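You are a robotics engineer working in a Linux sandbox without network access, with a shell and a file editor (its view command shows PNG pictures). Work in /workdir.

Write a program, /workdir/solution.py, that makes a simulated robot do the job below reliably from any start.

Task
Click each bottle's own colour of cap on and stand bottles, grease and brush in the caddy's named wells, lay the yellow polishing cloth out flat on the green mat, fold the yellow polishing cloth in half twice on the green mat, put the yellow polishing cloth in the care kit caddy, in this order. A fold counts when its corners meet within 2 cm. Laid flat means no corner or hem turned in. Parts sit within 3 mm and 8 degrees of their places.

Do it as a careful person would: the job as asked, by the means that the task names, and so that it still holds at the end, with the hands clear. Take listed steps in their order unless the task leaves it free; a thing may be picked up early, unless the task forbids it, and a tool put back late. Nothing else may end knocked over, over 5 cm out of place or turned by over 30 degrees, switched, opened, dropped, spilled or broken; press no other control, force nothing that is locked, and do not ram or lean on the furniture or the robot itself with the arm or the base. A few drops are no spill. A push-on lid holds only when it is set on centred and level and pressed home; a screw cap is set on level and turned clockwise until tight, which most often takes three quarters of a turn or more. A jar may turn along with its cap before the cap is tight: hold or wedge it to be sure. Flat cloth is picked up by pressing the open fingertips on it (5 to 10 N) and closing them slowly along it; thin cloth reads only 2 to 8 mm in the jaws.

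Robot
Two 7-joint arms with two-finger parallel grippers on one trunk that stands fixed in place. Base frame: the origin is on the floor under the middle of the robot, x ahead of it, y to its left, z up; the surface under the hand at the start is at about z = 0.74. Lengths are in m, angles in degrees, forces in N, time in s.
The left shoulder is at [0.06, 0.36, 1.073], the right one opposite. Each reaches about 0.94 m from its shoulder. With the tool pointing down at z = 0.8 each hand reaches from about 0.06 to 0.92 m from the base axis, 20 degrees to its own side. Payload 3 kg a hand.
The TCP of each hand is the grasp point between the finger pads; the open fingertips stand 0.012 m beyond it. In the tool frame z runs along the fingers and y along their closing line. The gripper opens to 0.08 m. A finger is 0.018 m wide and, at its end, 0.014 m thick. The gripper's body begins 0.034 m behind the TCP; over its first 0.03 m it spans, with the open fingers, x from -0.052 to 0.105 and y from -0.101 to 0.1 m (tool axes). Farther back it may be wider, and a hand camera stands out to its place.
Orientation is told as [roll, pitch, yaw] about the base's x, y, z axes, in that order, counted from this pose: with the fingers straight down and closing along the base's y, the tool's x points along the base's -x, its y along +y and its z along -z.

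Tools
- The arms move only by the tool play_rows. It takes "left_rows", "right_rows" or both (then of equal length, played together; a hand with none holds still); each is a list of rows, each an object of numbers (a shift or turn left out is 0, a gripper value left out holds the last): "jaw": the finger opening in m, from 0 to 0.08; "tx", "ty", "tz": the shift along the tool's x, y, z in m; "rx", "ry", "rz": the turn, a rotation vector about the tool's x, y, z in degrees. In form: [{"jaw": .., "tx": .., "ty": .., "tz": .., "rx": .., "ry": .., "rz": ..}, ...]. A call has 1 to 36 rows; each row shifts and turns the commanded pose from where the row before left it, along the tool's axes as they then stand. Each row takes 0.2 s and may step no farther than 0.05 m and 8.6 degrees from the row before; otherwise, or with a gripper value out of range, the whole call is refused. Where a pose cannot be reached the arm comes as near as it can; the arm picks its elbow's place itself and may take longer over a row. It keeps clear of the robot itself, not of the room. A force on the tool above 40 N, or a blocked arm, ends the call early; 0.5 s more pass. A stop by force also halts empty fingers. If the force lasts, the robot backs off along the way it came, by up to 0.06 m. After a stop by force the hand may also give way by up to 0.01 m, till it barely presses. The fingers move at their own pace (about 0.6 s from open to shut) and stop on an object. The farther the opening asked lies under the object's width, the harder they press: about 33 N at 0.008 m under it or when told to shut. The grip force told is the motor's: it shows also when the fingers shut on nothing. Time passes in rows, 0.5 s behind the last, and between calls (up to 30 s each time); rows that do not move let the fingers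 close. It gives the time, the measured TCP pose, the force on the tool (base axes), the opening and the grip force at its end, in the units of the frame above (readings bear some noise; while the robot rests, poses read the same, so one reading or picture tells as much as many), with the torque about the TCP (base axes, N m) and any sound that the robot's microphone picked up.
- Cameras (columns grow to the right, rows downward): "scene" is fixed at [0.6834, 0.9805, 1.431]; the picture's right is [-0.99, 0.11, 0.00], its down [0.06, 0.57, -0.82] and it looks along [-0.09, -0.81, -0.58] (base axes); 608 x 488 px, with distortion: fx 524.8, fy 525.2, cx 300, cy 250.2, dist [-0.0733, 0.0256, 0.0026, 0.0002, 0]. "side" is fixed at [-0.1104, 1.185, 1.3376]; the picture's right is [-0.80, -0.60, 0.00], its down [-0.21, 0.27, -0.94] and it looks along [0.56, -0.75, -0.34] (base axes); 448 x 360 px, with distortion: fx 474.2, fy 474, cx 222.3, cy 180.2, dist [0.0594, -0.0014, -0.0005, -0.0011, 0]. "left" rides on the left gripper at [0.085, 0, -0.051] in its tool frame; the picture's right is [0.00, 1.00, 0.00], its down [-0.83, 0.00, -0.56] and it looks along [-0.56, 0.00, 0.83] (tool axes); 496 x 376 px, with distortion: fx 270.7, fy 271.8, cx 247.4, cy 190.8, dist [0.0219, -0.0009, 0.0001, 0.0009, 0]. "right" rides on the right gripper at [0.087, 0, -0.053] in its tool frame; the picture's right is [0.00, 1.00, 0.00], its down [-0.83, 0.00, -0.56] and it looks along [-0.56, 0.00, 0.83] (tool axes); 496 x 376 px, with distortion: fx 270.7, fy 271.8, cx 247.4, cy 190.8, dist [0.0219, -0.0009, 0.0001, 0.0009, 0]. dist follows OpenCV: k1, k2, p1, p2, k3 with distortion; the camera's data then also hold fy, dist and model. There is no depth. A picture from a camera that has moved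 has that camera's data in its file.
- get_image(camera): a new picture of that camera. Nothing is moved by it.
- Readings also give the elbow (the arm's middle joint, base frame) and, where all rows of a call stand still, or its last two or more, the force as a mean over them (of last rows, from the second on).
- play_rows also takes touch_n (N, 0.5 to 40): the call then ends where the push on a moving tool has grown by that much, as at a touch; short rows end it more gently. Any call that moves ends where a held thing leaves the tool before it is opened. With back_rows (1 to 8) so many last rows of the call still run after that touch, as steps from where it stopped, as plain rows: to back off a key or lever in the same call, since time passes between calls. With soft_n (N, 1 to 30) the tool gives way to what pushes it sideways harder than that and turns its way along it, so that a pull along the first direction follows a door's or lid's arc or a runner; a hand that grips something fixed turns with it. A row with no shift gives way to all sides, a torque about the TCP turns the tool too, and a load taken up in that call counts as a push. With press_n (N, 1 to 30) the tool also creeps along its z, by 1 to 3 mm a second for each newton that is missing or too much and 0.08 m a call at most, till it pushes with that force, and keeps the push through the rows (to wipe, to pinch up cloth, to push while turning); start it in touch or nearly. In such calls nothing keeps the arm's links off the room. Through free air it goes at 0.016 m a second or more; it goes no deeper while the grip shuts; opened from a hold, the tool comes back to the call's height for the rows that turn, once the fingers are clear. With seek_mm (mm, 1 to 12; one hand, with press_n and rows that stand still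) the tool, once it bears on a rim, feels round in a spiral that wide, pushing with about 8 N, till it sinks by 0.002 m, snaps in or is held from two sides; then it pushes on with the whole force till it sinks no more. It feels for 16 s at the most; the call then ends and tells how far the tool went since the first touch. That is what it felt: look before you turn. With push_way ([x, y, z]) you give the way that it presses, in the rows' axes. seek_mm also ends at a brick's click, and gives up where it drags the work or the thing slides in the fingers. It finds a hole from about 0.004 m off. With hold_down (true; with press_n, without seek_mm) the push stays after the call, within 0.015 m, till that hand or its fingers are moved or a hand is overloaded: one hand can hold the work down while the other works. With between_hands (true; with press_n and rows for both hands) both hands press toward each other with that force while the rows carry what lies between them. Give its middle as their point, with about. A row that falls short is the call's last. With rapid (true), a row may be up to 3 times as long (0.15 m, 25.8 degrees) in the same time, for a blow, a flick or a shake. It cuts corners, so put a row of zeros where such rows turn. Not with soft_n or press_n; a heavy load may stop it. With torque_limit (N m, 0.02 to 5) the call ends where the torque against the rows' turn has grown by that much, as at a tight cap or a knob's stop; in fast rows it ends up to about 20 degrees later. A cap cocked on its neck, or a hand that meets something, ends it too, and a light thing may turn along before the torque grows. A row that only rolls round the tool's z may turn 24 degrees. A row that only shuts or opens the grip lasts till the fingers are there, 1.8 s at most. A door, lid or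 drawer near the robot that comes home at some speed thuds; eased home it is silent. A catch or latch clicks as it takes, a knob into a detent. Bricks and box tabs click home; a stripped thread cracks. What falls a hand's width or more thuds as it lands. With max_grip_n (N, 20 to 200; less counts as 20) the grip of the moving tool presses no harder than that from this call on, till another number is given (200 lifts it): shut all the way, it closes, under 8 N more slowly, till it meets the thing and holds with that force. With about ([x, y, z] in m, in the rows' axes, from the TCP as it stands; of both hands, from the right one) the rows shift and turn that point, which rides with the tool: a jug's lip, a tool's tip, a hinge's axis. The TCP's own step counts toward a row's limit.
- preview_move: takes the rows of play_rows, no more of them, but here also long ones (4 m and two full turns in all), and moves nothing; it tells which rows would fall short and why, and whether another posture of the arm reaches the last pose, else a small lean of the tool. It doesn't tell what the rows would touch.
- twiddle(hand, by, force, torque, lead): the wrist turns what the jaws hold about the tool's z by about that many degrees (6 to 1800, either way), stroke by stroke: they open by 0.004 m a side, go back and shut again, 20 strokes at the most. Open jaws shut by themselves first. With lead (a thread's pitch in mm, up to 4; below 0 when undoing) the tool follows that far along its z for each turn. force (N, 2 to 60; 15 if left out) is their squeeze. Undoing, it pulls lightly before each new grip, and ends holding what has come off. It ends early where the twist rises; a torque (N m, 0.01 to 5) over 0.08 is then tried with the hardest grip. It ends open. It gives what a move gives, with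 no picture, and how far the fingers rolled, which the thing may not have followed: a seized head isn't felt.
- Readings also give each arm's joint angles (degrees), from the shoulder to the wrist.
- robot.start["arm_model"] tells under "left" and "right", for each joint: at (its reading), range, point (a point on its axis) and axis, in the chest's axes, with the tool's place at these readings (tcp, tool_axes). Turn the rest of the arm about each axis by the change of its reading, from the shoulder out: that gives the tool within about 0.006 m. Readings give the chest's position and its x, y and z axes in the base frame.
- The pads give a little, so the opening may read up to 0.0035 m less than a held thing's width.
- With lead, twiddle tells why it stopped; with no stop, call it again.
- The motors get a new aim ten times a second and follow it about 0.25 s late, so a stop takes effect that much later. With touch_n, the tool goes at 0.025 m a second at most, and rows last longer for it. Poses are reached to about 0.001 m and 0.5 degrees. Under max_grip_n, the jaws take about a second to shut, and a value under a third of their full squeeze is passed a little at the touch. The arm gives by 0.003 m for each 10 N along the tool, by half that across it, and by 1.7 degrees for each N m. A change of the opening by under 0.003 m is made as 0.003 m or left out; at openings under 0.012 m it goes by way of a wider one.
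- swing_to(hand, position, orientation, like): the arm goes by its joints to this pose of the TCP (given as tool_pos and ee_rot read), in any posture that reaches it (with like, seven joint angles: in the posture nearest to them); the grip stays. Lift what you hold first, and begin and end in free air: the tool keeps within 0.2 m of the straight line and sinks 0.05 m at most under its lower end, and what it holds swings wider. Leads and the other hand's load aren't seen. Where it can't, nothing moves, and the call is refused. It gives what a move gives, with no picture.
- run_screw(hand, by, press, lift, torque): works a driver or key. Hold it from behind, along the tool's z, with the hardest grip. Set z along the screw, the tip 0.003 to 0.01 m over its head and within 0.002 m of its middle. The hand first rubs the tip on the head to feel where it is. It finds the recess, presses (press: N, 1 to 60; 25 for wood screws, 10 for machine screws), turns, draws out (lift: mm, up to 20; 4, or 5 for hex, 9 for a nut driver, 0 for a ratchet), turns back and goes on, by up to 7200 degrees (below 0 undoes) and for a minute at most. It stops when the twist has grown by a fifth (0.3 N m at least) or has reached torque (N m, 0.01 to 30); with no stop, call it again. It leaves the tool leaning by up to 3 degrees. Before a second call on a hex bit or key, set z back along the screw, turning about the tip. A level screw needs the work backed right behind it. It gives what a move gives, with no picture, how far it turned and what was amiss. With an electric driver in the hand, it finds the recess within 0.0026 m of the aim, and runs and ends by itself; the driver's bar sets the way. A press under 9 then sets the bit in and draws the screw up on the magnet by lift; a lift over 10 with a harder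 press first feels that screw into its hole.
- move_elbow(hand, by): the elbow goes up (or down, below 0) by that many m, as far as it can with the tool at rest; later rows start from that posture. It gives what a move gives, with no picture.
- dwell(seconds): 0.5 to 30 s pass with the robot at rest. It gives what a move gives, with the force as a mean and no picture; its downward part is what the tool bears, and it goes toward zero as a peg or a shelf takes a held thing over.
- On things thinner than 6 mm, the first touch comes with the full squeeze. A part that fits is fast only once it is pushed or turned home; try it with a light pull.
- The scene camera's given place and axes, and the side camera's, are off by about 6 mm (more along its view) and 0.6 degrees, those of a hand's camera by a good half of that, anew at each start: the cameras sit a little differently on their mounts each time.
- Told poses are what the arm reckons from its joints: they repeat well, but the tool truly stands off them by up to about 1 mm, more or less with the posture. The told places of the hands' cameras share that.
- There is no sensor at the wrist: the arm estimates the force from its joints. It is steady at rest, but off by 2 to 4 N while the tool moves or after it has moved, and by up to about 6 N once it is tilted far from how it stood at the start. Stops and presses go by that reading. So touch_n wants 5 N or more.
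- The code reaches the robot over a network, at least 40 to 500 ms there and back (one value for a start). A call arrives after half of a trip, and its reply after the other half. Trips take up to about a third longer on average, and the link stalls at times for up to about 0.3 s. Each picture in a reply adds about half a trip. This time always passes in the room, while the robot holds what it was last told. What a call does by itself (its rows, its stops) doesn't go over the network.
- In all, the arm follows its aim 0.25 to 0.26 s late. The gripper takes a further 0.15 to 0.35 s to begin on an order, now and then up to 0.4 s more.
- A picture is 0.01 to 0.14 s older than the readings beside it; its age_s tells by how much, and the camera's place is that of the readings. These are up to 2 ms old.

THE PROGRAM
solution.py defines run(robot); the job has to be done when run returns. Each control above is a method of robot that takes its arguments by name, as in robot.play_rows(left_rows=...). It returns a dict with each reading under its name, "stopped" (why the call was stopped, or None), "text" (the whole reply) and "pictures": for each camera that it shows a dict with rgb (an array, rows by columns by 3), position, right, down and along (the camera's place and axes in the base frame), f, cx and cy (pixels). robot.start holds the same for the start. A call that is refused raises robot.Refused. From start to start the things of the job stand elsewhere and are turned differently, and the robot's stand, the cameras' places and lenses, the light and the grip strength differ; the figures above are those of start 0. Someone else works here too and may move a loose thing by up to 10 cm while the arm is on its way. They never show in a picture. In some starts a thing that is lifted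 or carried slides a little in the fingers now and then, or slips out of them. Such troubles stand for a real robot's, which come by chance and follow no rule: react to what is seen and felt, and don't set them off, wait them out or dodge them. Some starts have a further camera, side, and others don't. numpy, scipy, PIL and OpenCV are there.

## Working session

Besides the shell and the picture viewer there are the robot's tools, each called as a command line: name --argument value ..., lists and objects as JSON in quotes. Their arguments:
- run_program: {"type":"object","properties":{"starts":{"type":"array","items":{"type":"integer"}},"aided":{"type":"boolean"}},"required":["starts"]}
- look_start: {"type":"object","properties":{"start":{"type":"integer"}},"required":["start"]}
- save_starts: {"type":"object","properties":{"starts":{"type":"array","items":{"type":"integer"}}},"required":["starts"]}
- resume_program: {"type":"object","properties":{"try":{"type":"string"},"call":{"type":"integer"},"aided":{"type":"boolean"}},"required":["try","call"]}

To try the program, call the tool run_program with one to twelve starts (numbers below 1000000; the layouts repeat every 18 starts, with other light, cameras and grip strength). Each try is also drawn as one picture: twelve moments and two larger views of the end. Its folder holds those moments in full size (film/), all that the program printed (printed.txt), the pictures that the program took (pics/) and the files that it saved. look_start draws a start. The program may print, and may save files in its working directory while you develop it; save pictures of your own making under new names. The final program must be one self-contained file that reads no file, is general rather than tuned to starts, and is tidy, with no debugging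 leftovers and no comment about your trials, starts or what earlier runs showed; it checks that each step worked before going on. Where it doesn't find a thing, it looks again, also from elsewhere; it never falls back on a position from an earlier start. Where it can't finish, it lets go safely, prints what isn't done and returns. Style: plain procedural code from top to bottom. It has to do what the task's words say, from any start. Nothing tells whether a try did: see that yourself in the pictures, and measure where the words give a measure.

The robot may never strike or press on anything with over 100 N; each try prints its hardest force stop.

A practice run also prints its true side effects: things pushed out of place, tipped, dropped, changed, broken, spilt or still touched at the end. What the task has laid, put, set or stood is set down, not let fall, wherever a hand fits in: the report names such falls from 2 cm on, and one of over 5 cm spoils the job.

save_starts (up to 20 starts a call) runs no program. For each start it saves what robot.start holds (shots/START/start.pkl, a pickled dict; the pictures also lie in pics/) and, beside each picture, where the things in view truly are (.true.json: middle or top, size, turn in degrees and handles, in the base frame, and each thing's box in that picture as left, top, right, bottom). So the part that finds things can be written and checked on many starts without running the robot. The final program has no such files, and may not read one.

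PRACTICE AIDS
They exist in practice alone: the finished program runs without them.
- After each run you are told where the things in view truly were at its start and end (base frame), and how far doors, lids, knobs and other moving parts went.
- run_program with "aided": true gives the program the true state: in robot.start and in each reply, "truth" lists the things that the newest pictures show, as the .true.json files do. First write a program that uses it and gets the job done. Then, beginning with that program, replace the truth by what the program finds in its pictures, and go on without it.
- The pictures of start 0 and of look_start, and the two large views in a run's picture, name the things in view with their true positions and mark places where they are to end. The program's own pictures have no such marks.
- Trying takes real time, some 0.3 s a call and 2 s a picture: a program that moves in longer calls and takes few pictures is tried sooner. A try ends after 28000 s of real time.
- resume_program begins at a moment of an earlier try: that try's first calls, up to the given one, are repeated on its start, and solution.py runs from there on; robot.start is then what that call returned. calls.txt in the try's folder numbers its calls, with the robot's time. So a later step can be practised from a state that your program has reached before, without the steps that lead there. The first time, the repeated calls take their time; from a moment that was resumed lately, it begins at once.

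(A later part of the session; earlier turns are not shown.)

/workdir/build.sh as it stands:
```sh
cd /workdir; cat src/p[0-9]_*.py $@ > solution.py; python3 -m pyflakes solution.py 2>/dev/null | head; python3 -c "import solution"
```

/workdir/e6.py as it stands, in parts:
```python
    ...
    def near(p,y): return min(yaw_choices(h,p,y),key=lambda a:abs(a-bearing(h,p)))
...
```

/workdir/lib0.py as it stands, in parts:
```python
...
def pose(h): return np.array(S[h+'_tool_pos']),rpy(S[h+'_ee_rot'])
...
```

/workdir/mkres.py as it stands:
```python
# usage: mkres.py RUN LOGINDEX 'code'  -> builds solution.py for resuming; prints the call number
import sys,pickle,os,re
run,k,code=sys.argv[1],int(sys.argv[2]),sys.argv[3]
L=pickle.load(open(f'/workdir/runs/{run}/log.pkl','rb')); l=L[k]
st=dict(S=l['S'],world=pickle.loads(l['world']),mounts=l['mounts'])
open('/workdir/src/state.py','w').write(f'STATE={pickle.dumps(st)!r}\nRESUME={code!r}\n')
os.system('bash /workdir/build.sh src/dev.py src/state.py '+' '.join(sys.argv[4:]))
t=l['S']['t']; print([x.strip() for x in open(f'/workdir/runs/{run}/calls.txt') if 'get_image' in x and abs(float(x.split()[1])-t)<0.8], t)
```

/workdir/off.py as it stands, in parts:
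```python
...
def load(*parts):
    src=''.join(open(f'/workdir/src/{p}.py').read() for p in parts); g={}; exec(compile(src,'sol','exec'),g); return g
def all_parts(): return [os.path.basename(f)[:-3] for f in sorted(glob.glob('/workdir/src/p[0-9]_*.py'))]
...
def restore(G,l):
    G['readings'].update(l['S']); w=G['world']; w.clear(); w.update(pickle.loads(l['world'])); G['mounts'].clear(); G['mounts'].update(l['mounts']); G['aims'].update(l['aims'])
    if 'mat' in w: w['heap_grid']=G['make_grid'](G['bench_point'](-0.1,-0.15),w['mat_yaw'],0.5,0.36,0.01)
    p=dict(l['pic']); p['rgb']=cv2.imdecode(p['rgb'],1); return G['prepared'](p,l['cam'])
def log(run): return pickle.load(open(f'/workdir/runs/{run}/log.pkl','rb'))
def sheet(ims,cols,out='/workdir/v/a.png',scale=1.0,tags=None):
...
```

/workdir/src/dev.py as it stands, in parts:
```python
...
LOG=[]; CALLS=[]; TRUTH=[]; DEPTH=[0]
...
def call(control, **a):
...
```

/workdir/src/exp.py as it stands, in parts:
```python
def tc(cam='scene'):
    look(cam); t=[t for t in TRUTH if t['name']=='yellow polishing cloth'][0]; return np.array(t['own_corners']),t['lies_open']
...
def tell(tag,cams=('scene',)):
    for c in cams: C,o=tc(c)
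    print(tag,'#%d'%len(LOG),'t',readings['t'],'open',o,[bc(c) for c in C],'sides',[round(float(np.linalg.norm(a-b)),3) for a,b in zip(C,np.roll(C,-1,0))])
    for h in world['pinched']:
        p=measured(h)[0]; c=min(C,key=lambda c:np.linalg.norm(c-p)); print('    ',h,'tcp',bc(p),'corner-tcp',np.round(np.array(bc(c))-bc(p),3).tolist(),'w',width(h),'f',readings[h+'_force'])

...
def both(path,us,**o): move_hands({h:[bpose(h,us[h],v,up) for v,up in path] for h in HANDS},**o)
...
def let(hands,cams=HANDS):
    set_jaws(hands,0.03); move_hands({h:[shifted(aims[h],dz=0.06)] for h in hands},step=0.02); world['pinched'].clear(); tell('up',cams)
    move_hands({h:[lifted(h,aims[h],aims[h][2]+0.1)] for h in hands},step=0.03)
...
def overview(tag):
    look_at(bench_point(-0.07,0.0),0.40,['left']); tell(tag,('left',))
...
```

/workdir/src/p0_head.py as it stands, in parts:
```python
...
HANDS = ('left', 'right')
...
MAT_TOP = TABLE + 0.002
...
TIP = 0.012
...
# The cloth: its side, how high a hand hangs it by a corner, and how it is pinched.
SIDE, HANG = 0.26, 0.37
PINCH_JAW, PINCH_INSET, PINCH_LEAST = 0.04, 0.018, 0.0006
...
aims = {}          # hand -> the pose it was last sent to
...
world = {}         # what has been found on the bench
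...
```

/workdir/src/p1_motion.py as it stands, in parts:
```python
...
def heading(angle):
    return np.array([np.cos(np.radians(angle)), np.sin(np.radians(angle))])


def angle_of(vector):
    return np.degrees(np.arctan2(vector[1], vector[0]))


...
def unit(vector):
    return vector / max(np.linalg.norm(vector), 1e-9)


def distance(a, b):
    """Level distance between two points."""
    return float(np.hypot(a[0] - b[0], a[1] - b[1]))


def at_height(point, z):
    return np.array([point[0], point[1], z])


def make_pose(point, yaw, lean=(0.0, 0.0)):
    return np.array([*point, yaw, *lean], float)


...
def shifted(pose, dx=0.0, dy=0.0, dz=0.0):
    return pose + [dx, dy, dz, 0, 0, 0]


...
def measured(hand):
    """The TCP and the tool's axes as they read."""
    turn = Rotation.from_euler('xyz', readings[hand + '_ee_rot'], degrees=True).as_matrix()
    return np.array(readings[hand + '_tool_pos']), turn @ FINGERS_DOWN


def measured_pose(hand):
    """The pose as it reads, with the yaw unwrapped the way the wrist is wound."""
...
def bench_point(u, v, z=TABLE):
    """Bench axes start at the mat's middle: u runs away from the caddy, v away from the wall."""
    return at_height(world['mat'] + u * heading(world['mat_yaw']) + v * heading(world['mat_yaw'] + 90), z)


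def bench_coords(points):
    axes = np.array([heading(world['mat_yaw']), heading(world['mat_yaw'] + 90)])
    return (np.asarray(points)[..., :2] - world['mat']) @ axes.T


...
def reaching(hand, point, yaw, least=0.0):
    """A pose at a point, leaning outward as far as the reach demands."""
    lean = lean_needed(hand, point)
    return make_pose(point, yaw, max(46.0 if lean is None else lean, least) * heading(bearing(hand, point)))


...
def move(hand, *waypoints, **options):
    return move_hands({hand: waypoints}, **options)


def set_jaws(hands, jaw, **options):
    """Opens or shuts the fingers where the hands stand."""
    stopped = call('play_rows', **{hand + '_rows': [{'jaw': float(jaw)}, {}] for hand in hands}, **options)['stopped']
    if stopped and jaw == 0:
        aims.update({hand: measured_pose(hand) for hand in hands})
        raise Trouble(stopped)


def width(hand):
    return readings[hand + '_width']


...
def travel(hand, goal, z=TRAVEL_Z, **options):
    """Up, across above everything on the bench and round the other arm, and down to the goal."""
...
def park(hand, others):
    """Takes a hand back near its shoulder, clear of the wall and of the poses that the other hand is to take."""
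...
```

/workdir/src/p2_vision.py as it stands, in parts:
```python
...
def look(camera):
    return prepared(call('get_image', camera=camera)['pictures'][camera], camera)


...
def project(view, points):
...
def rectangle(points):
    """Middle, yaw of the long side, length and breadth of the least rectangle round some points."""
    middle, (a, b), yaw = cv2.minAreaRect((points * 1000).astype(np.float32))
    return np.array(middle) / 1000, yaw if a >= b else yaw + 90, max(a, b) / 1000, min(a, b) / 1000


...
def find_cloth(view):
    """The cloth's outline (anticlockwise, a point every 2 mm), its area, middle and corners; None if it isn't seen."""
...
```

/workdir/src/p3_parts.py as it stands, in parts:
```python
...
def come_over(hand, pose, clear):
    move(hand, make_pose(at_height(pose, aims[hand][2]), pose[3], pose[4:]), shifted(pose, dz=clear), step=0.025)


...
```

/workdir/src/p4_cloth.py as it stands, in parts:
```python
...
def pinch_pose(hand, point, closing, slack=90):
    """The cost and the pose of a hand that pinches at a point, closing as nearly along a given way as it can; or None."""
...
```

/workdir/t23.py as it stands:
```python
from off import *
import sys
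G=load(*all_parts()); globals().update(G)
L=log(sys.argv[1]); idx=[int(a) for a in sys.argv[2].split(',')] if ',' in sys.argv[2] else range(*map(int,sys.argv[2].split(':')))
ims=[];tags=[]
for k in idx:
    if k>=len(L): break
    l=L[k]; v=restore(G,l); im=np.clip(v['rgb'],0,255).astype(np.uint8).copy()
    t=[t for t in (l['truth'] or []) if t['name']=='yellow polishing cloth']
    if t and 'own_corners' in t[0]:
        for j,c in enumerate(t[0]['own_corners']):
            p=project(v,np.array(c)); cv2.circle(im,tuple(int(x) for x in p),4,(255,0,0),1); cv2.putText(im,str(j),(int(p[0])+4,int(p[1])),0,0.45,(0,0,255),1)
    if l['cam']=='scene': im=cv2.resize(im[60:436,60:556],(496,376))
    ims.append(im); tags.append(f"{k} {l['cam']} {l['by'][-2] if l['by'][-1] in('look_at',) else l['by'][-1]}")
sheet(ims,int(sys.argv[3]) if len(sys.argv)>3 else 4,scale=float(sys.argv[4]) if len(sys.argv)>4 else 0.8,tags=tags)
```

View /workdir/v/a.png

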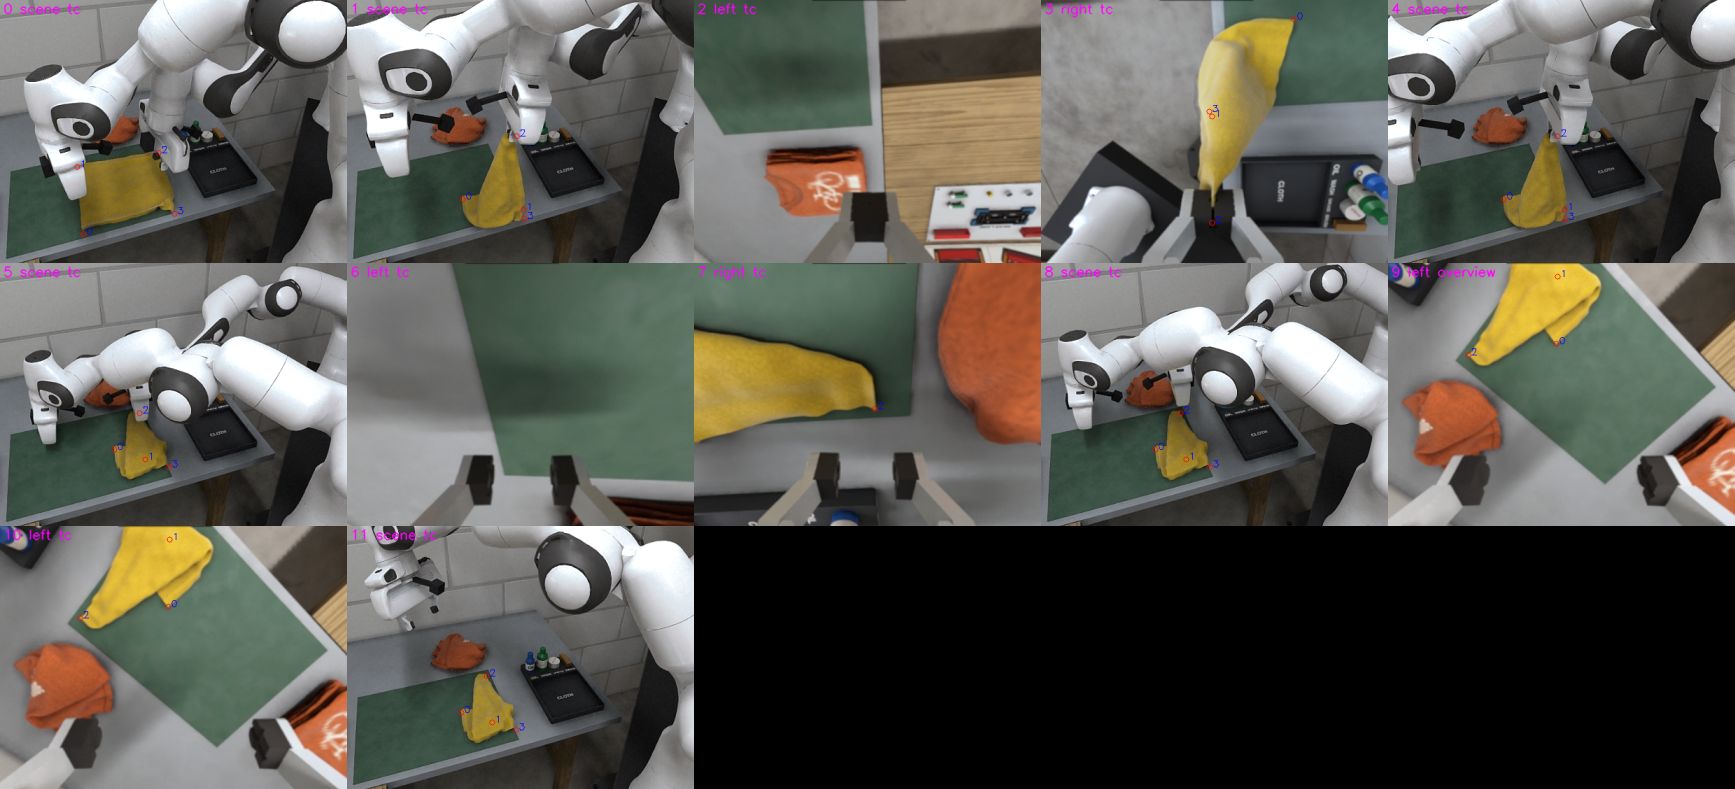

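```bash
cd /workdir && cat >> src/exp.py <<'EOF'
def trial(hand,k,j,a,b,turn=0,jaw=0.04,press=7,grip=40):
    """corner k, hem toward corner j is the one along the pads"""
    C,_=tc(); c=C[k]; along=unit((C[j]-c)[:2]); inw=np.array([-along[1],along[0]]); inw*=np.sign(inw@(C.mean(0)-c)[:2])
    opt=pinch_pose(hand,c[:2]+a*inw+b*along,angle_of(inw*np.cos(np.radians(turn))+along*np.sin(np.radians(turn))),0); pose=opt[1]
    travel(hand,shifted(pose,dz=0.03),z=0.8,jaw=jaw); move(hand,shifted(pose,dz=0.012),jaw=jaw,rest=2)
    move(hand,shifted(pose,dz=-0.008),step=0.002,touch_n=5); C1,_=tc(hand); n=len(LOG)-1
    call('play_rows',**{hand+'_rows':[{},{},{},{'jaw':0.0},{}]},max_grip_n=grip,**({'press_n':press} if press else {})); aims[hand]=measured_pose(hand); w=width(hand); z=aims[hand][2]
    move(hand,shifted(aims[hand],dz=0.02),step=0.01); C2,_=tc(hand); p=measured(hand)[0]; d=C2[k]-p
    print('#%d a %.3f b %.3f turn %d jaw %.3f press %s grip %d | corner z %.3f moved %.3f | w %.4f %.4f z %.4f lean %.0f| corner-tcp along %.3f inw %.3f z %.3f | others moved'%(n,a,b,turn,jaw,press,grip,c[2]-MAT_TOP,distance(C1[k],c),w,width(hand),z,np.linalg.norm(pose[4:]),d[:2]@along,d[:2]@inw,d[2]),np.round(np.linalg.norm(np.delete(C2-C,k,0),axis=1),3))
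    back=(c[:2]+0.012*inw+0.008*along)-aims[hand][:2]
    move(hand,shifted(aims[hand],*back,-0.016),step=0.01); set_jaws([hand],0.03); move(hand,shifted(aims[hand],dz=0.035),step=0.02)
def exp4():
    park('right',[make_pose(bench_point(0.0,0.0,0.8),0)])
    for a,b,turn,jaw,press,grip in [(0.004,0.01,0,0.04,7,40),(0.004,0.01,0,0.04,0,20),(0.004,0.004,0,0.04,7,20),(0.004,0.016,0,0.04,7,20),(-0.002,0.008,0,0.04,7,20),(0.010,0.008,0,0.04,7,20),
        (0.004,0.008,0,0.03,7,20),(0.004,0.008,0,0.05,7,20),(0.008,0.008,45,0.04,7,20),(0.002,0.002,45,0.04,7,20),(0.013,0.013,45,0.04,7,20),(0.004,0.0,0,0.04,7,20),(0.004,0.008,0,0.04,7,20),(0.004,0.06,0,0.04,7,20)]:
        trial('left',1,2,a,b,turn,jaw,press,grip)
EOF
python3 mkres.py 018_start1 -1 'exp4()' src/exp.py
```

```text
['310 702.9 s get_image', '311 703.3 s get_image'] 702.7
```

resume_program --try "018_start1" --call 313 --aided true

```text
start 1: the program ran to its end; ended at 836 s after 90 calls; force stops 0; side effects: none; picture: runs/020_start1/film.png
truly, at the start (base frame, m): oil bottle middle [0.608, 0.11, 0.784], turned -133.0 degrees; wash bottle middle [0.654, 0.0, 0.789], turned 94.0 degrees; grease tub middle [0.544, 0.149, 0.759], turned -122.0 degrees; chain brush middle [0.477, 0.229, 0.758], turned -60.0 degrees; bottle cap middle [0.408, 0.288, 0.75], turned -146.0 degrees; bottle cap middle [0.438, 0.323, 0.75], turned 42.0 degrees; yellow polishing cloth middle [0.632, -0.114, 0.755], its own corners [[0.617, -0.138, 0.741], [0.556, -0.068, 0.741], [0.617, -0.172, 0.759], [0.7, -0.228, 0.741]], 28% lying open; green mat top [0.709, 0.38, 0.742], turned 135.0 degrees; care kit caddy top [0.377, 0.121, 0.744], turned -135.0 degrees; care kit caddy middle [0.408, 0.09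, 0.751], turned -135.0 degrees; orange t-shirt middle [0.799, 0.089, 0.762], its own corners (two of the hem, then the upper outer ends) [[0.818, 0.141, 0.743], [0.8, 0.082, 0.742], [0.732, 0.11, 0.741], [0.911, 0.039, 0.741]], the middle of its top edge [0.792, 0.032, 0.742], 22% lying open
truly, at the end (base frame, m): grease tub middle [0.46, 0.007, 0.763], turned -92.0 degrees; chain brush middle [0.429, -0.026, 0.762], turned -135.0 degrees; yellow polishing cloth middle [0.701, 0.284, 0.745], its own corners [[0.773, 0.462, 0.745], [0.871, 0.241, 0.743], [0.632, 0.109, 0.753], [0.535, 0.352, 0.743]], 93% lying open; green mat top [0.709, 0.38, 0.742], turned 135.0 degrees; care kit caddy top [0.377, 0.121, 0.744], turned -135.0 degrees; orange t-shirt middle [0.799, 0.089, 0.762], its own corners (two of the hem, then the upper outer ends) [[0.818, 0.141, 0.743], [0.8, 0.082, 0.742], [0.732, 0.11, 0.741], [0.911, 0.039, 0.741]], the middle of its top edge [0.792, 0.032, 0.742], 22% lying open; folded orange t-shirt middle [0.949, 0.638, 0.771], turned -134.0 degrees; folded orange t-shirt middle [0.94, 0.648, 0.792], turned -135.0 degrees; folded orange t-shirt middle [0.945, 0.646, 0.75], turned -136.0 degrees
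nch_pose(hand,c[:2]+a*inw+b*along,angle_of(inw*np.cos(np.radians(turn))+along*np.sin(np.radians(turn))),0); pose=opt[1]
                                                                                                                           ~~~^^^
TypeError: 'NoneType' object is not subscriptable
```

```bash
cd /workdir && cut -c1-220 runs/020_start1/out.txt | head -30; cat > t26.py <<'EOF'
from off import *
import sys
G=load(*all_parts()); globals().update(G)
L=log(sys.argv[1]); ims=[]; tags=[]
for k,l in enumerate(L):
    if l['cam']=='scene' or (len(sys.argv)>2 and not int(sys.argv[2])<=k<int(sys.argv[3])): continue
    v=restore(G,l); im=np.clip(v['rgb'],0,255).astype(np.uint8).copy()
    t=[t for t in (l['truth'] or []) if t['name']=='yellow polishing cloth']
    for c in (t[0]['own_corners'] if t else []): cv2.circle(im,tuple(int(x) for x in project(v,np.array(c))),3,(255,0,0),1)
    ims.append(im[170:376,122:372]); tags.append(k)
sheet(ims,8,tags=tags,scale=0.9)
EOF
python3 t26.py 020_start1
```

```text
#1 a 0.004 b 0.010 turn 0 jaw 0.040 press 7 grip 40 | corner z 0.008 moved 0.000 | w 0.0017 0.0017 z 0.7560 lean 0| corner-tcp along -0.002 inw 0.000 z 0.008 | others moved [0.021 0.008 0.007]
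#4 a 0.004 b 0.010 turn 0 jaw 0.040 press 0 grip 20 | corner z 0.018 moved 0.004 | w 0.0026 0.0026 z 0.7562 lean 0| corner-tcp along -0.009 inw -0.000 z -0.013 | others moved [0.023 0.005 0.014]
#7 a 0.004 b 0.004 turn 0 jaw 0.040 press 7 grip 20 | corner z 0.001 moved 0.000 | w 0.0023 0.0023 z 0.7559 lean 0| corner-tcp along -0.003 inw -0.001 z -0.013 | others moved [0.018 0.004 0.012]
#10 a 0.004 b 0.016 turn 0 jaw 0.040 press 7 grip 20 | corner z 0.001 moved 0.001 | w 0.0026 0.0026 z 0.7561 lean 0| corner-tcp along -0.010 inw -0.000 z -0.004 | others moved [0.034 0.008 0.022]
#13 a -0.002 b 0.008 turn 0 jaw 0.040 press 7 grip 20 | corner z 0.003 moved 0.001 | w 0.0026 0.0026 z 0.7570 lean 10| corner-tcp along -0.007 inw -0.000 z -0.012 | others moved [0.006 0.002 0.005]
#16 a 0.010 b 0.008 turn 0 jaw 0.040 press 7 grip 20 | corner z 0.002 moved 0.001 | w 0.0029 0.0029 z 0.7569 lean 10| corner-tcp along -0.005 inw -0.000 z -0.015 | others moved [0.015 0.008 0.01 ]
#19 a 0.004 b 0.008 turn 0 jaw 0.030 press 7 grip 20 | corner z -0.001 moved 0.004 | w 0.0023 0.0023 z 0.7551 lean 10| corner-tcp along -0.007 inw -0.001 z -0.013 | others moved [0.017 0.003 0.012]
#22 a 0.004 b 0.008 turn 0 jaw 0.050 press 7 grip 20 | corner z -0.001 moved 0.002 | w 0.0020 0.0020 z 0.7550 lean 10| corner-tcp along 0.003 inw 0.000 z -0.011 | others moved [0.02  0.002 0.015]
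Traceback (most recent call last):
  File "solution.py", line 1502, in run
    try: (resumed if STATE else _run)(r)
         ~~~~~~~~~~~~~~~~~~~~~~~~~~~~^^^
  File "solution.py", line 1497, in resumed
    exec(RESUME)
    ~~~~^^^^^^^^
  File "<string>", line 1, in <module>
  File "solution.py", line 1572, in exp4
    trial('left',1,2,a,b,turn,jaw,press,grip)
    ~~~~~^^^^^^^^^^^^^^^^^^^^^^^^^^^^^^^^^^^^
  File "solution.py", line 1560, in trial
    opt=pinch_pose(hand,c[:2]+a*inw+b*along,angle_of(inw*np.cos(np.radians(turn))+along*np.sin(np.radians(turn))),0); pose=opt[1]
                                                                                                                           ~~~^^^
TypeError: 'NoneType' object is not subscriptable
{'right': array([ 1.1982646 , -0.75065407, -2.80459652, -0.35052866, -0.18890562,
       -0.02610292]), 'left': array([-0.92077149, -0.45032097,  1.36324931, -0.17164588, -0.14608484,
        0.16809985])}
```

View /workdir/v/a.png

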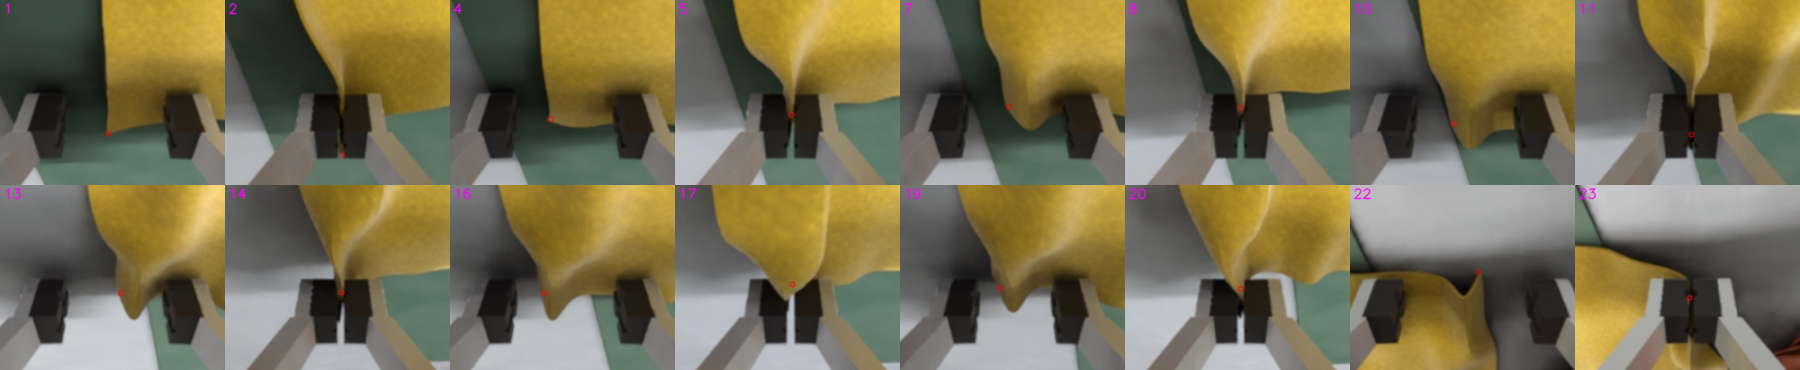

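```bash
cd /workdir && cat >> src/exp.py <<'EOF'
def touch_at(hand,point,closing,jaw=0.04):
    opt=pinch_pose(hand,point,closing,0) or pinch_pose(hand,point,closing,45); pose=opt[1]
    travel(hand,shifted(pose,dz=0.08),jaw=jaw); come_over(hand,pose,0.02)
    move(hand,shifted(pose,dz=-0.008),step=0.002,touch_n=5); world['pinched'][hand]=1
def shut(hands,press=7,grip=20):
    call('play_rows',**{h+'_rows':[{},{},{},{'jaw':0.0},{}] for h in hands},max_grip_n=grip,press_n=press); aims.update({h:measured_pose(h) for h in hands})
    print('   shut',[(h,width(h),round(aims[h][2],4),readings[h+'_force'],round(aims[h][3]-world['mat_yaw']),round(np.linalg.norm(aims[h][4:]))) for h in hands])
def take_side(sign,a=0.002,b=0.009,jaw=0.04):
    C,_=tc(); two=sorted(sorted(C,key=lambda c:-sign*bench_coords(c)[1])[:2],key=lambda c:bench_coords(c)[0])
    along=unit((two[1]-two[0])[:2]); inw=np.array([-along[1],along[0]]); inw*=np.sign(inw@(C.mean(0)-two[0])[:2])
    for h,c,s in zip(('right','left'),two,(1,-1)): touch_at(h,c[:2]+a*inw+s*b*along,angle_of(inw),jaw)
    shut(HANDS); C,_=tc()
    return C,two,along,inw
EOF
python3 mkres.py 018_start1 -1 'exp3()' src/exp.py
```

```text
['310 702.9 s get_image', '311 703.3 s get_image'] 702.7
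```

resume_program --try "018_start1" --call 313 --aided true

```text
start 1: the program ran to its end; ended at 818 s after 54 calls; force stops 0; side effects: none; picture: runs/021_start1/film.png
truly, at the start (base frame, m): oil bottle middle [0.608, 0.11, 0.784], turned -133.0 degrees; wash bottle middle [0.654, 0.0, 0.789], turned 94.0 degrees; grease tub middle [0.544, 0.149, 0.759], turned -122.0 degrees; chain brush middle [0.477, 0.229, 0.758], turned -60.0 degrees; bottle cap middle [0.408, 0.288, 0.75], turned -146.0 degrees; bottle cap middle [0.438, 0.323, 0.75], turned 42.0 degrees; yellow polishing cloth middle [0.632, -0.114, 0.755], its own corners [[0.617, -0.138, 0.741], [0.556, -0.068, 0.741], [0.617, -0.172, 0.759], [0.7, -0.228, 0.741]], 28% lying open; green mat top [0.709, 0.38, 0.742], turned 135.0 degrees; care kit caddy top [0.377, 0.121, 0.744], turned -135.0 degrees; care kit caddy middle [0.408, 0.09, 0.751], turned -135.0 degrees; orange t-shirt middle [0.799, 0.089, 0.762], its own corners (two of the hem, then the upper outer ends) [[0.818, 0.141, 0.743], [0.8, 0.082, 0.742], [0.732, 0.11, 0.741], [0.911, 0.039, 0.741]], the middle of its top edge [0.792, 0.032, 0.742], 22% lying open
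truly, at the end (base frame, m): oil bottle middle [0.524, 0.071, 0.788], turned -133.0 degrees; wash bottle middle [0.493, 0.039, 0.793], turned 104.0 degrees; grease tub middle [0.46, 0.007, 0.763], turned -92.0 degrees; chain brush middle [0.429, -0.026, 0.762], turned -135.0 degrees; bottle cap middle [0.524, 0.071, 0.826], turned -167.0 degrees; bottle cap middle [0.493, 0.039, 0.836], turned 12.0 degrees; yellow polishing cloth middle [0.72, 0.281, 0.746], its own corners [[0.822, 0.359, 0.751], [0.862, 0.319, 0.749], [0.658, 0.154, 0.75], [0.643, 0.173, 0.759]], 45% lying open; green mat top [0.709, 0.38, 0.742], turned 135.0 degrees; care kit caddy top [0.377, 0.121, 0.744], turned -135.0 degrees; orange t-shirt middle [0.799, 0.089, 0.762], its own corners (two of the hem, then the upper outer ends) [[0.818, 0.141, 0.743], [0.8, 0.082, 0.742], [0.732, 0.11, 0.741], [0.911, 0.039, 0.741]], the middle of its top edge [0.792, 0.032, 0.742], 22% lying open
```

```bash
cd /workdir && cut -c1-220 runs/021_start1/out.txt | head -40; python3 t23.py 021_start1 4:28 5 0.7
```

```text
   shut [('left', 0.002, np.float64(0.7559), [-1.4, 1.8, 8.2], -4, 0), ('right', 0.002, np.float64(0.7531), [-1.6, -0.6, 8.6], 176, 1)]
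hang #3 t 738.3 open 0.17 [[0.047, 0.164, 0.017], [0.04, 0.165, 0.284], [-0.207, 0.167, 0.288], [-0.205, 0.153, 0.022]] sides [0.267, 0.248, 0.266, 0.253]
     right tcp [-0.199, 0.166, 0.29] corner-tcp [-0.008, 0.001, -0.002] w 0.002 f [-0.7, -0.7, -0.8]
     left tcp [0.032, 0.166, 0.289] corner-tcp [0.008, -0.001, -0.005] w 0.002 f [-0.6, -0.7, -0.9]
taut #6 t 742.5 open 0.06 [[0.071, 0.159, 0.017], [0.078, 0.164, 0.286], [-0.205, 0.166, 0.288], [-0.191, 0.158, 0.021]] sides [0.269, 0.284, 0.268, 0.262]
     right tcp [-0.198, 0.165, 0.29] corner-tcp [-0.007, 0.001, -0.002] w 0.002 f [1.5, 2.2, -0.5]
     left tcp [0.07, 0.165, 0.29] corner-tcp [0.008, -0.001, -0.004] w 0.002 f [-3.0, -2.9, -1.0]
span 0.2697726084303693
landed #7 t 750.1 open 0.91 [[0.072, 0.108, 0.001], [0.075, -0.127, 0.012], [-0.208, -0.124, 0.015], [-0.189, 0.134, 0.001]] sides [0.235, 0.283, 0.259, 0.262]
     right tcp [-0.2, -0.125, 0.016] corner-tcp [-0.008, 0.001, -0.001] w 0.002 f [0.8, 2.8, 1.7]
     left tcp [0.066, -0.126, 0.016] corner-tcp [0.009, -0.001, -0.004] w 0.002 f [-2.7, -1.7, 0.4]
up #10 t 753.4 open 0.95 [[0.073, 0.108, 0.001], [0.073, -0.136, 0.008], [-0.199, -0.136, 0.008], [-0.188, 0.134, 0.001]] sides [0.245, 0.272, 0.27, 0.263]
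flat #12 t 766.8 open 0.95 [[0.073, 0.108, 0.001], [0.073, -0.136, 0.008], [-0.199, -0.136, 0.008], [-0.188, 0.134, 0.001]] sides [0.245, 0.272, 0.27, 0.263]
   shut [('left', 0.0116, np.float64(0.7559), [0.3, -0.1, 8.2], -5, 0), ('right', 0.002, np.float64(0.7575), [-0.3, -2.1, 6.8], -5, 20)]
half #15 t 798.4 open 0.56 [[0.068, -0.001, 0.078], [0.069, -0.129, 0.008], [-0.201, -0.118, 0.008], [-0.197, 0.014, 0.094]] sides [0.146, 0.27, 0.158, 0.267]
     right tcp [-0.185, 0.013, 0.106] corner-tcp [-0.012, 0.001, -0.012] w 0.002 f [0.2, 0.6, 0.4]
     left tcp [0.064, -0.002, 0.106] corner-tcp [0.004, 0.001, -0.028] w 0.0023 f [-1.8, -0.8, 0.7]
landed #18 t 802.5 open 0.45 [[0.067, -0.1, 0.006], [0.061, -0.149, 0.008], [-0.2, -0.122, 0.009], [-0.204, -0.104, 0.011]] sides [0.049, 0.262, 0.018, 0.271]
     right tcp [-0.191, -0.106, 0.022] corner-tcp [-0.013, 0.002, -0.011] w 0.002 f [2.1, 2.5, 1.7]
     left tcp [0.064, -0.112, 0.021] corner-tcp [0.003, 0.012, -0.015] w 0.0023 f [-3.4, -2.7, 2.0]
up #20 t 807.5 open 0.45 [[0.062, -0.094, 0.009], [0.062, -0.151, 0.007], [-0.199, -0.123, 0.008], [-0.196, -0.099, 0.017]] sides [0.057, 0.262, 0.026, 0.258]
fold1 #22 t 816.8 open 0.45 [[0.062, -0.094, 0.009], [0.062, -0.151, 0.007], [-0.199, -0.123, 0.008], [-0.196, -0.099, 0.017]] sides [0.057, 0.262, 0.026, 0.258]
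{'right': array([ 1.1982646 , -0.75065407, -2.80459652, -0.35052866, -0.18890562,
       -0.02610292]), 'left': array([-0.92077149, -0.45032097,  1.36324931, -0.17164588, -0.14608484,
        0.16809985])}
```

View /workdir/v/a.png

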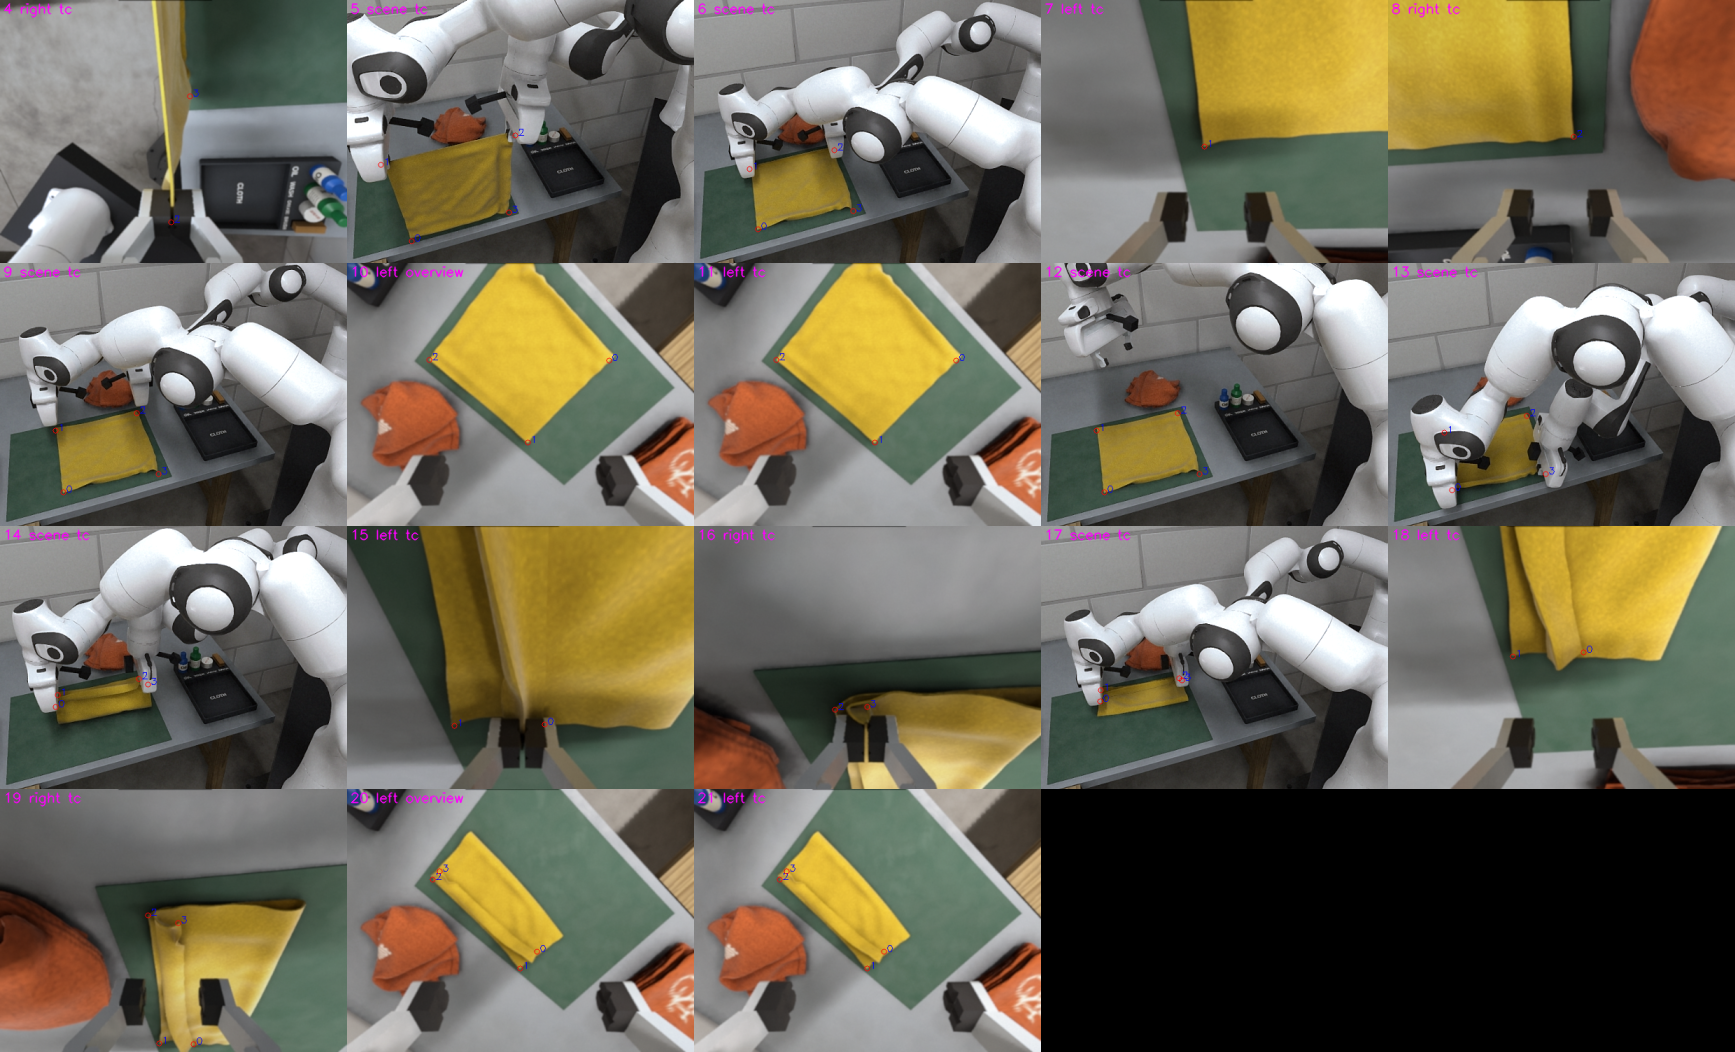

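```bash
cd /workdir && sed -i 's/SIDE, HANG = 0.26, 0.37/SIDE, HANG = 0.27, 0.38/' src/p0_head.py && cat >> src/exp.py <<'EOF'
def midfold1(sign,b=0.012,jaw=0.04):
    C,_=tc(); near=sorted(C,key=lambda c:bench_coords(c)[0]); m={'right':(near[0]+near[1])[:2]/2,'left':(near[2]+near[3])[:2]/2}
    along=unit(m['left']-m['right'])
    for h,s in (('right',1),('left',-1)): touch_at(h,m[h]+s*b*along,angle_of(along)+90,jaw)
    shut(HANDS); us={h:bench_coords(aims[h])[0] for h in HANDS}; v0=np.mean([bench_coords(aims[h])[1] for h in HANDS])
    both([(v0,0.06),(v0,0.17)],us,step=0.015,rest=3); tell('hang',(*HANDS,'scene'))
    both([(v0+sign*x,z) for x,z in((-0.09,0.17),(-0.06,0.15),(0.055,0.035),(0.08,TIP+0.006))],us,step=0.012); tell('landed'); let(HANDS); overview('fold1')
def midfold2(sign,jaw=0.04,press=8):
    park('right',[make_pose(bench_point(-0.1,0.0,0.8),0)])
    cl=find_cloth(look('left')); mid,yaw,length,breadth=rectangle(cl['outline']); print('rect',bench_coords(mid),yaw-world['mat_yaw'],length,breadth)
    touch_at('left',mid,yaw,jaw); shut(['left'],press); p=aims['left'].copy(); d=heading(yaw); d*=sign*np.sign(d@heading(world['mat_yaw']))
    move('left',shifted(p,dz=0.05),shifted(p,dz=0.16),step=0.015,rest=3); tell('hang',('left','scene'))
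    move('left',*[reaching('left',at_height(p[:2]+x*d,MAT_TOP+z),p[3]) for x,z in((-0.09,0.17),(-0.06,0.15),(0.055,0.035),(0.08,TIP+0.008))],step=0.012); tell('landed'); let(['left'],['left']); overview('fold2')
def exp5():
    midfold1(-1); midfold2(-1)
EOF
python3 mkres.py 021_start1 11 'exp5()' src/exp.py
```

```text
['341 767.0 s get_image', '342 767.4 s get_image'] 766.8
```

resume_program --try "021_start1" --call 342 --aided true

```text
start 1: the program ran to its end; ended at 849 s after 41 calls; force stops 0; side effects: none; picture: runs/022_start1/film.png
truly, at the start (base frame, m): oil bottle middle [0.608, 0.11, 0.784], turned -133.0 degrees; wash bottle middle [0.654, 0.0, 0.789], turned 94.0 degrees; grease tub middle [0.544, 0.149, 0.759], turned -122.0 degrees; chain brush middle [0.477, 0.229, 0.758], turned -60.0 degrees; bottle cap middle [0.408, 0.288, 0.75], turned -146.0 degrees; bottle cap middle [0.438, 0.323, 0.75], turned 42.0 degrees; yellow polishing cloth middle [0.632, -0.114, 0.755], its own corners [[0.617, -0.138, 0.741], [0.556, -0.068, 0.741], [0.617, -0.172, 0.759], [0.7, -0.228, 0.741]], 28% lying open; green mat top [0.709, 0.38, 0.742], turned 135.0 degrees; care kit caddy top [0.377, 0.121, 0.744], turned -135.0 degrees; care kit caddy middle [0.408, 0.09, 0.751], turned -135.0 degrees; orange t-shirt middle [0.799, 0.089, 0.762], its own corners (two of the hem, then the upper outer ends) [[0.818, 0.141, 0.743], [0.8, 0.082, 0.742], [0.732, 0.11, 0.741], [0.911, 0.039, 0.741]], the middle of its top edge [0.792, 0.032, 0.742], 22% lying open
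truly, at the end (base frame, m): oil bottle middle [0.524, 0.071, 0.788], turned -133.0 degrees; wash bottle middle [0.493, 0.039, 0.793], turned 104.0 degrees; grease tub middle [0.46, 0.007, 0.763], turned -92.0 degrees; chain brush middle [0.429, -0.026, 0.762], turned -135.0 degrees; bottle cap middle [0.524, 0.071, 0.826], turned -167.0 degrees; bottle cap middle [0.493, 0.039, 0.836], turned 12.0 degrees; yellow polishing cloth middle [0.694, 0.299, 0.755], its own corners [[0.682, 0.379, 0.743], [0.791, 0.35, 0.743], [0.682, 0.302, 0.743], [0.654, 0.349, 0.755]], 27% lying open; green mat top [0.709, 0.38, 0.742], turned 135.0 degrees; care kit caddy top [0.377, 0.121, 0.744], turned -135.0 degrees; orange t-shirt middle [0.799, 0.089, 0.762], its own corners (two of the hem, then the upper outer ends) [[0.818, 0.141, 0.743], [0.8, 0.082, 0.742], [0.732, 0.11, 0.741], [0.911, 0.039, 0.741]], the middle of its top edge [0.792, 0.032, 0.742], 22% lying open
```

```bash
cd /workdir && cut -c1-220 runs/022_start1/out.txt | head -40; python3 t23.py 022_start1 1:28 5 0.7
```

```text
   shut [('left', 0.0026, np.float64(0.756), [0.0, 0.1, 7.3], -3, 0), ('right', 0.0023, np.float64(0.7565), [-0.5, 0.6, 6.1], -3, 10)]
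hang #4 t 797.0 open 0.09 [[0.066, -0.013, 0.019], [0.078, -0.02, 0.046], [-0.194, -0.018, 0.032], [-0.195, -0.008, 0.032]] sides [0.03, 0.273, 0.009, 0.261]
     right tcp [-0.181, -0.007, 0.166] corner-tcp [-0.014, -0.001, -0.134] w 0.0023 f [-1.0, -0.3, -0.3]
     left tcp [0.062, -0.007, 0.167] corner-tcp [0.016, -0.013, -0.121] w 0.0026 f [-0.1, -1.4, -0.5]
landed #5 t 804.5 open 0.48 [[0.071, 0.032, 0.001], [0.08, 0.017, 0.001], [-0.195, 0.016, 0.003], [-0.192, 0.03, 0.001]] sides [0.017, 0.275, 0.014, 0.262]
     right tcp [-0.179, -0.088, 0.019] corner-tcp [-0.016, 0.104, -0.016] w 0.0023 f [-1.8, 0.9, 2.0]
     left tcp [0.062, -0.088, 0.019] corner-tcp [0.018, 0.105, -0.018] w 0.0026 f [-0.7, 0.7, 2.2]
up #7 t 807.8 open 0.5 [[0.071, 0.033, 0.001], [0.08, 0.017, 0.001], [-0.195, 0.018, 0.001], [-0.191, 0.033, 0.001]] sides [0.018, 0.274, 0.015, 0.262]
fold1 #9 t 817.0 open 0.5 [[0.071, 0.033, 0.001], [0.08, 0.017, 0.001], [-0.195, 0.018, 0.001], [-0.191, 0.033, 0.001]] sides [0.018, 0.274, 0.015, 0.262]
rect [-0.06406032 -0.03525249] -0.3668022155761719 0.28569869995117186 0.14173014831542968
   shut [('left', 0.0023, np.float64(0.7563), [-1.5, -1.1, 7.6], -90, 0)]
hang #12 t 833.2 open 0.15 [[-0.064, 0.029, 0.026], [0.003, -0.044, 0.001], [-0.123, -0.035, 0.001], [-0.08, 0.021, 0.038]] sides [0.102, 0.127, 0.08, 0.022]
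     left tcp [-0.064, -0.035, 0.17] corner-tcp [-0.016, 0.056, -0.132] w 0.0023 f [-0.2, -0.7, -0.7]
landed #13 t 840.4 open 0.26 [[-0.025, 0.018, 0.001], [0.032, -0.08, 0.001], [-0.077, -0.034, 0.001], [-0.065, 0.018, 0.013]] sides [0.114, 0.119, 0.054, 0.042]
     left tcp [-0.143, -0.035, 0.02] corner-tcp [0.066, 0.001, -0.019] w 0.0023 f [0.5, 1.3, 1.4]
up #14 t 843.6 open 0.27 [[-0.023, 0.019, 0.001], [0.034, -0.078, 0.001], [-0.077, -0.035, 0.001], [-0.064, 0.018, 0.013]] sides [0.113, 0.119, 0.056, 0.043]
fold2 #16 t 847.9 open 0.27 [[-0.023, 0.019, 0.001], [0.034, -0.078, 0.001], [-0.077, -0.035, 0.001], [-0.064, 0.018, 0.013]] sides [0.113, 0.119, 0.056, 0.043]
{'right': array([ 1.1982646 , -0.75065407, -2.80459652, -0.35052866, -0.18890562,
       -0.02610292]), 'left': array([-0.92077149, -0.45032097,  1.36324931, -0.17164588, -0.14608484,
        0.16809985])}
```

View /workdir/v/a.png

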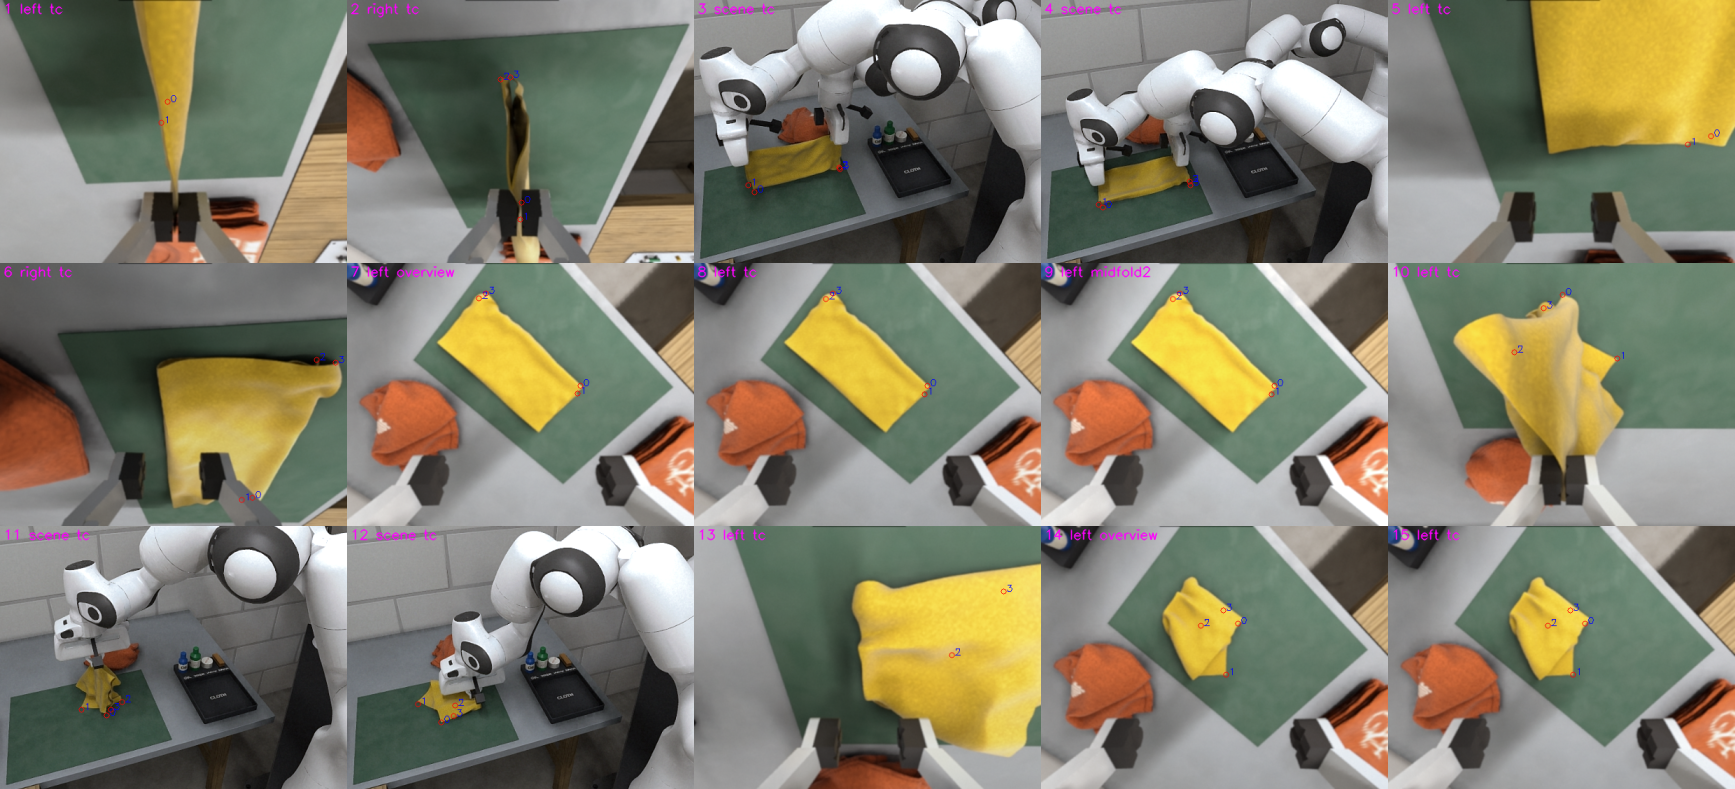

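```bash
cd /workdir && cat >> src/exp.py <<'EOF'
def trial2(tag,pt,closing,jaw,press,lift=0.03):
    touch_at('left',bench_point(*pt)[:2],world['mat_yaw']+closing,jaw); look('left'); print(tag,pt,closing,jaw,press,'#%d'%len(LOG),end=''); shut(['left'],press); p=aims['left'].copy()
    move('left',shifted(p,dz=lift),step=0.015); look('left'); look('scene'); print('        lifted w',width('left')); move('left',shifted(p,dz=0.001),step=0.015); set_jaws(['left'],jaw); move('left',shifted(p,dz=0.04)); world['pinched'].clear()
def exp6():
    park('right',[make_pose(bench_point(-0.1,0.0,0.8),0)])
    trial2('top wide',(-0.065,-0.035),0,0.07,10)
    C,_=tc(); u=max(bench_coords(C)[:,0]); v=np.mean(bench_coords(C)[:,1])-0.062
    trial2('edge',(u-0.02,v),0,0.044,7)
    C,_=tc(); u=min(bench_coords(C)[:,0]); v=np.mean(bench_coords(C)[:,1])-0.062
    trial2('edge small',(u+0.006,v),0,0.04,7)
    trial2('top hard',(-0.01,v),0,0.04,18)
    tell('end')
EOF
python3 mkres.py 022_start1 8 'exp6()' src/exp.py
```

```text
['365 817.2 s get_image', '366 817.6 s get_image'] 817.0
```

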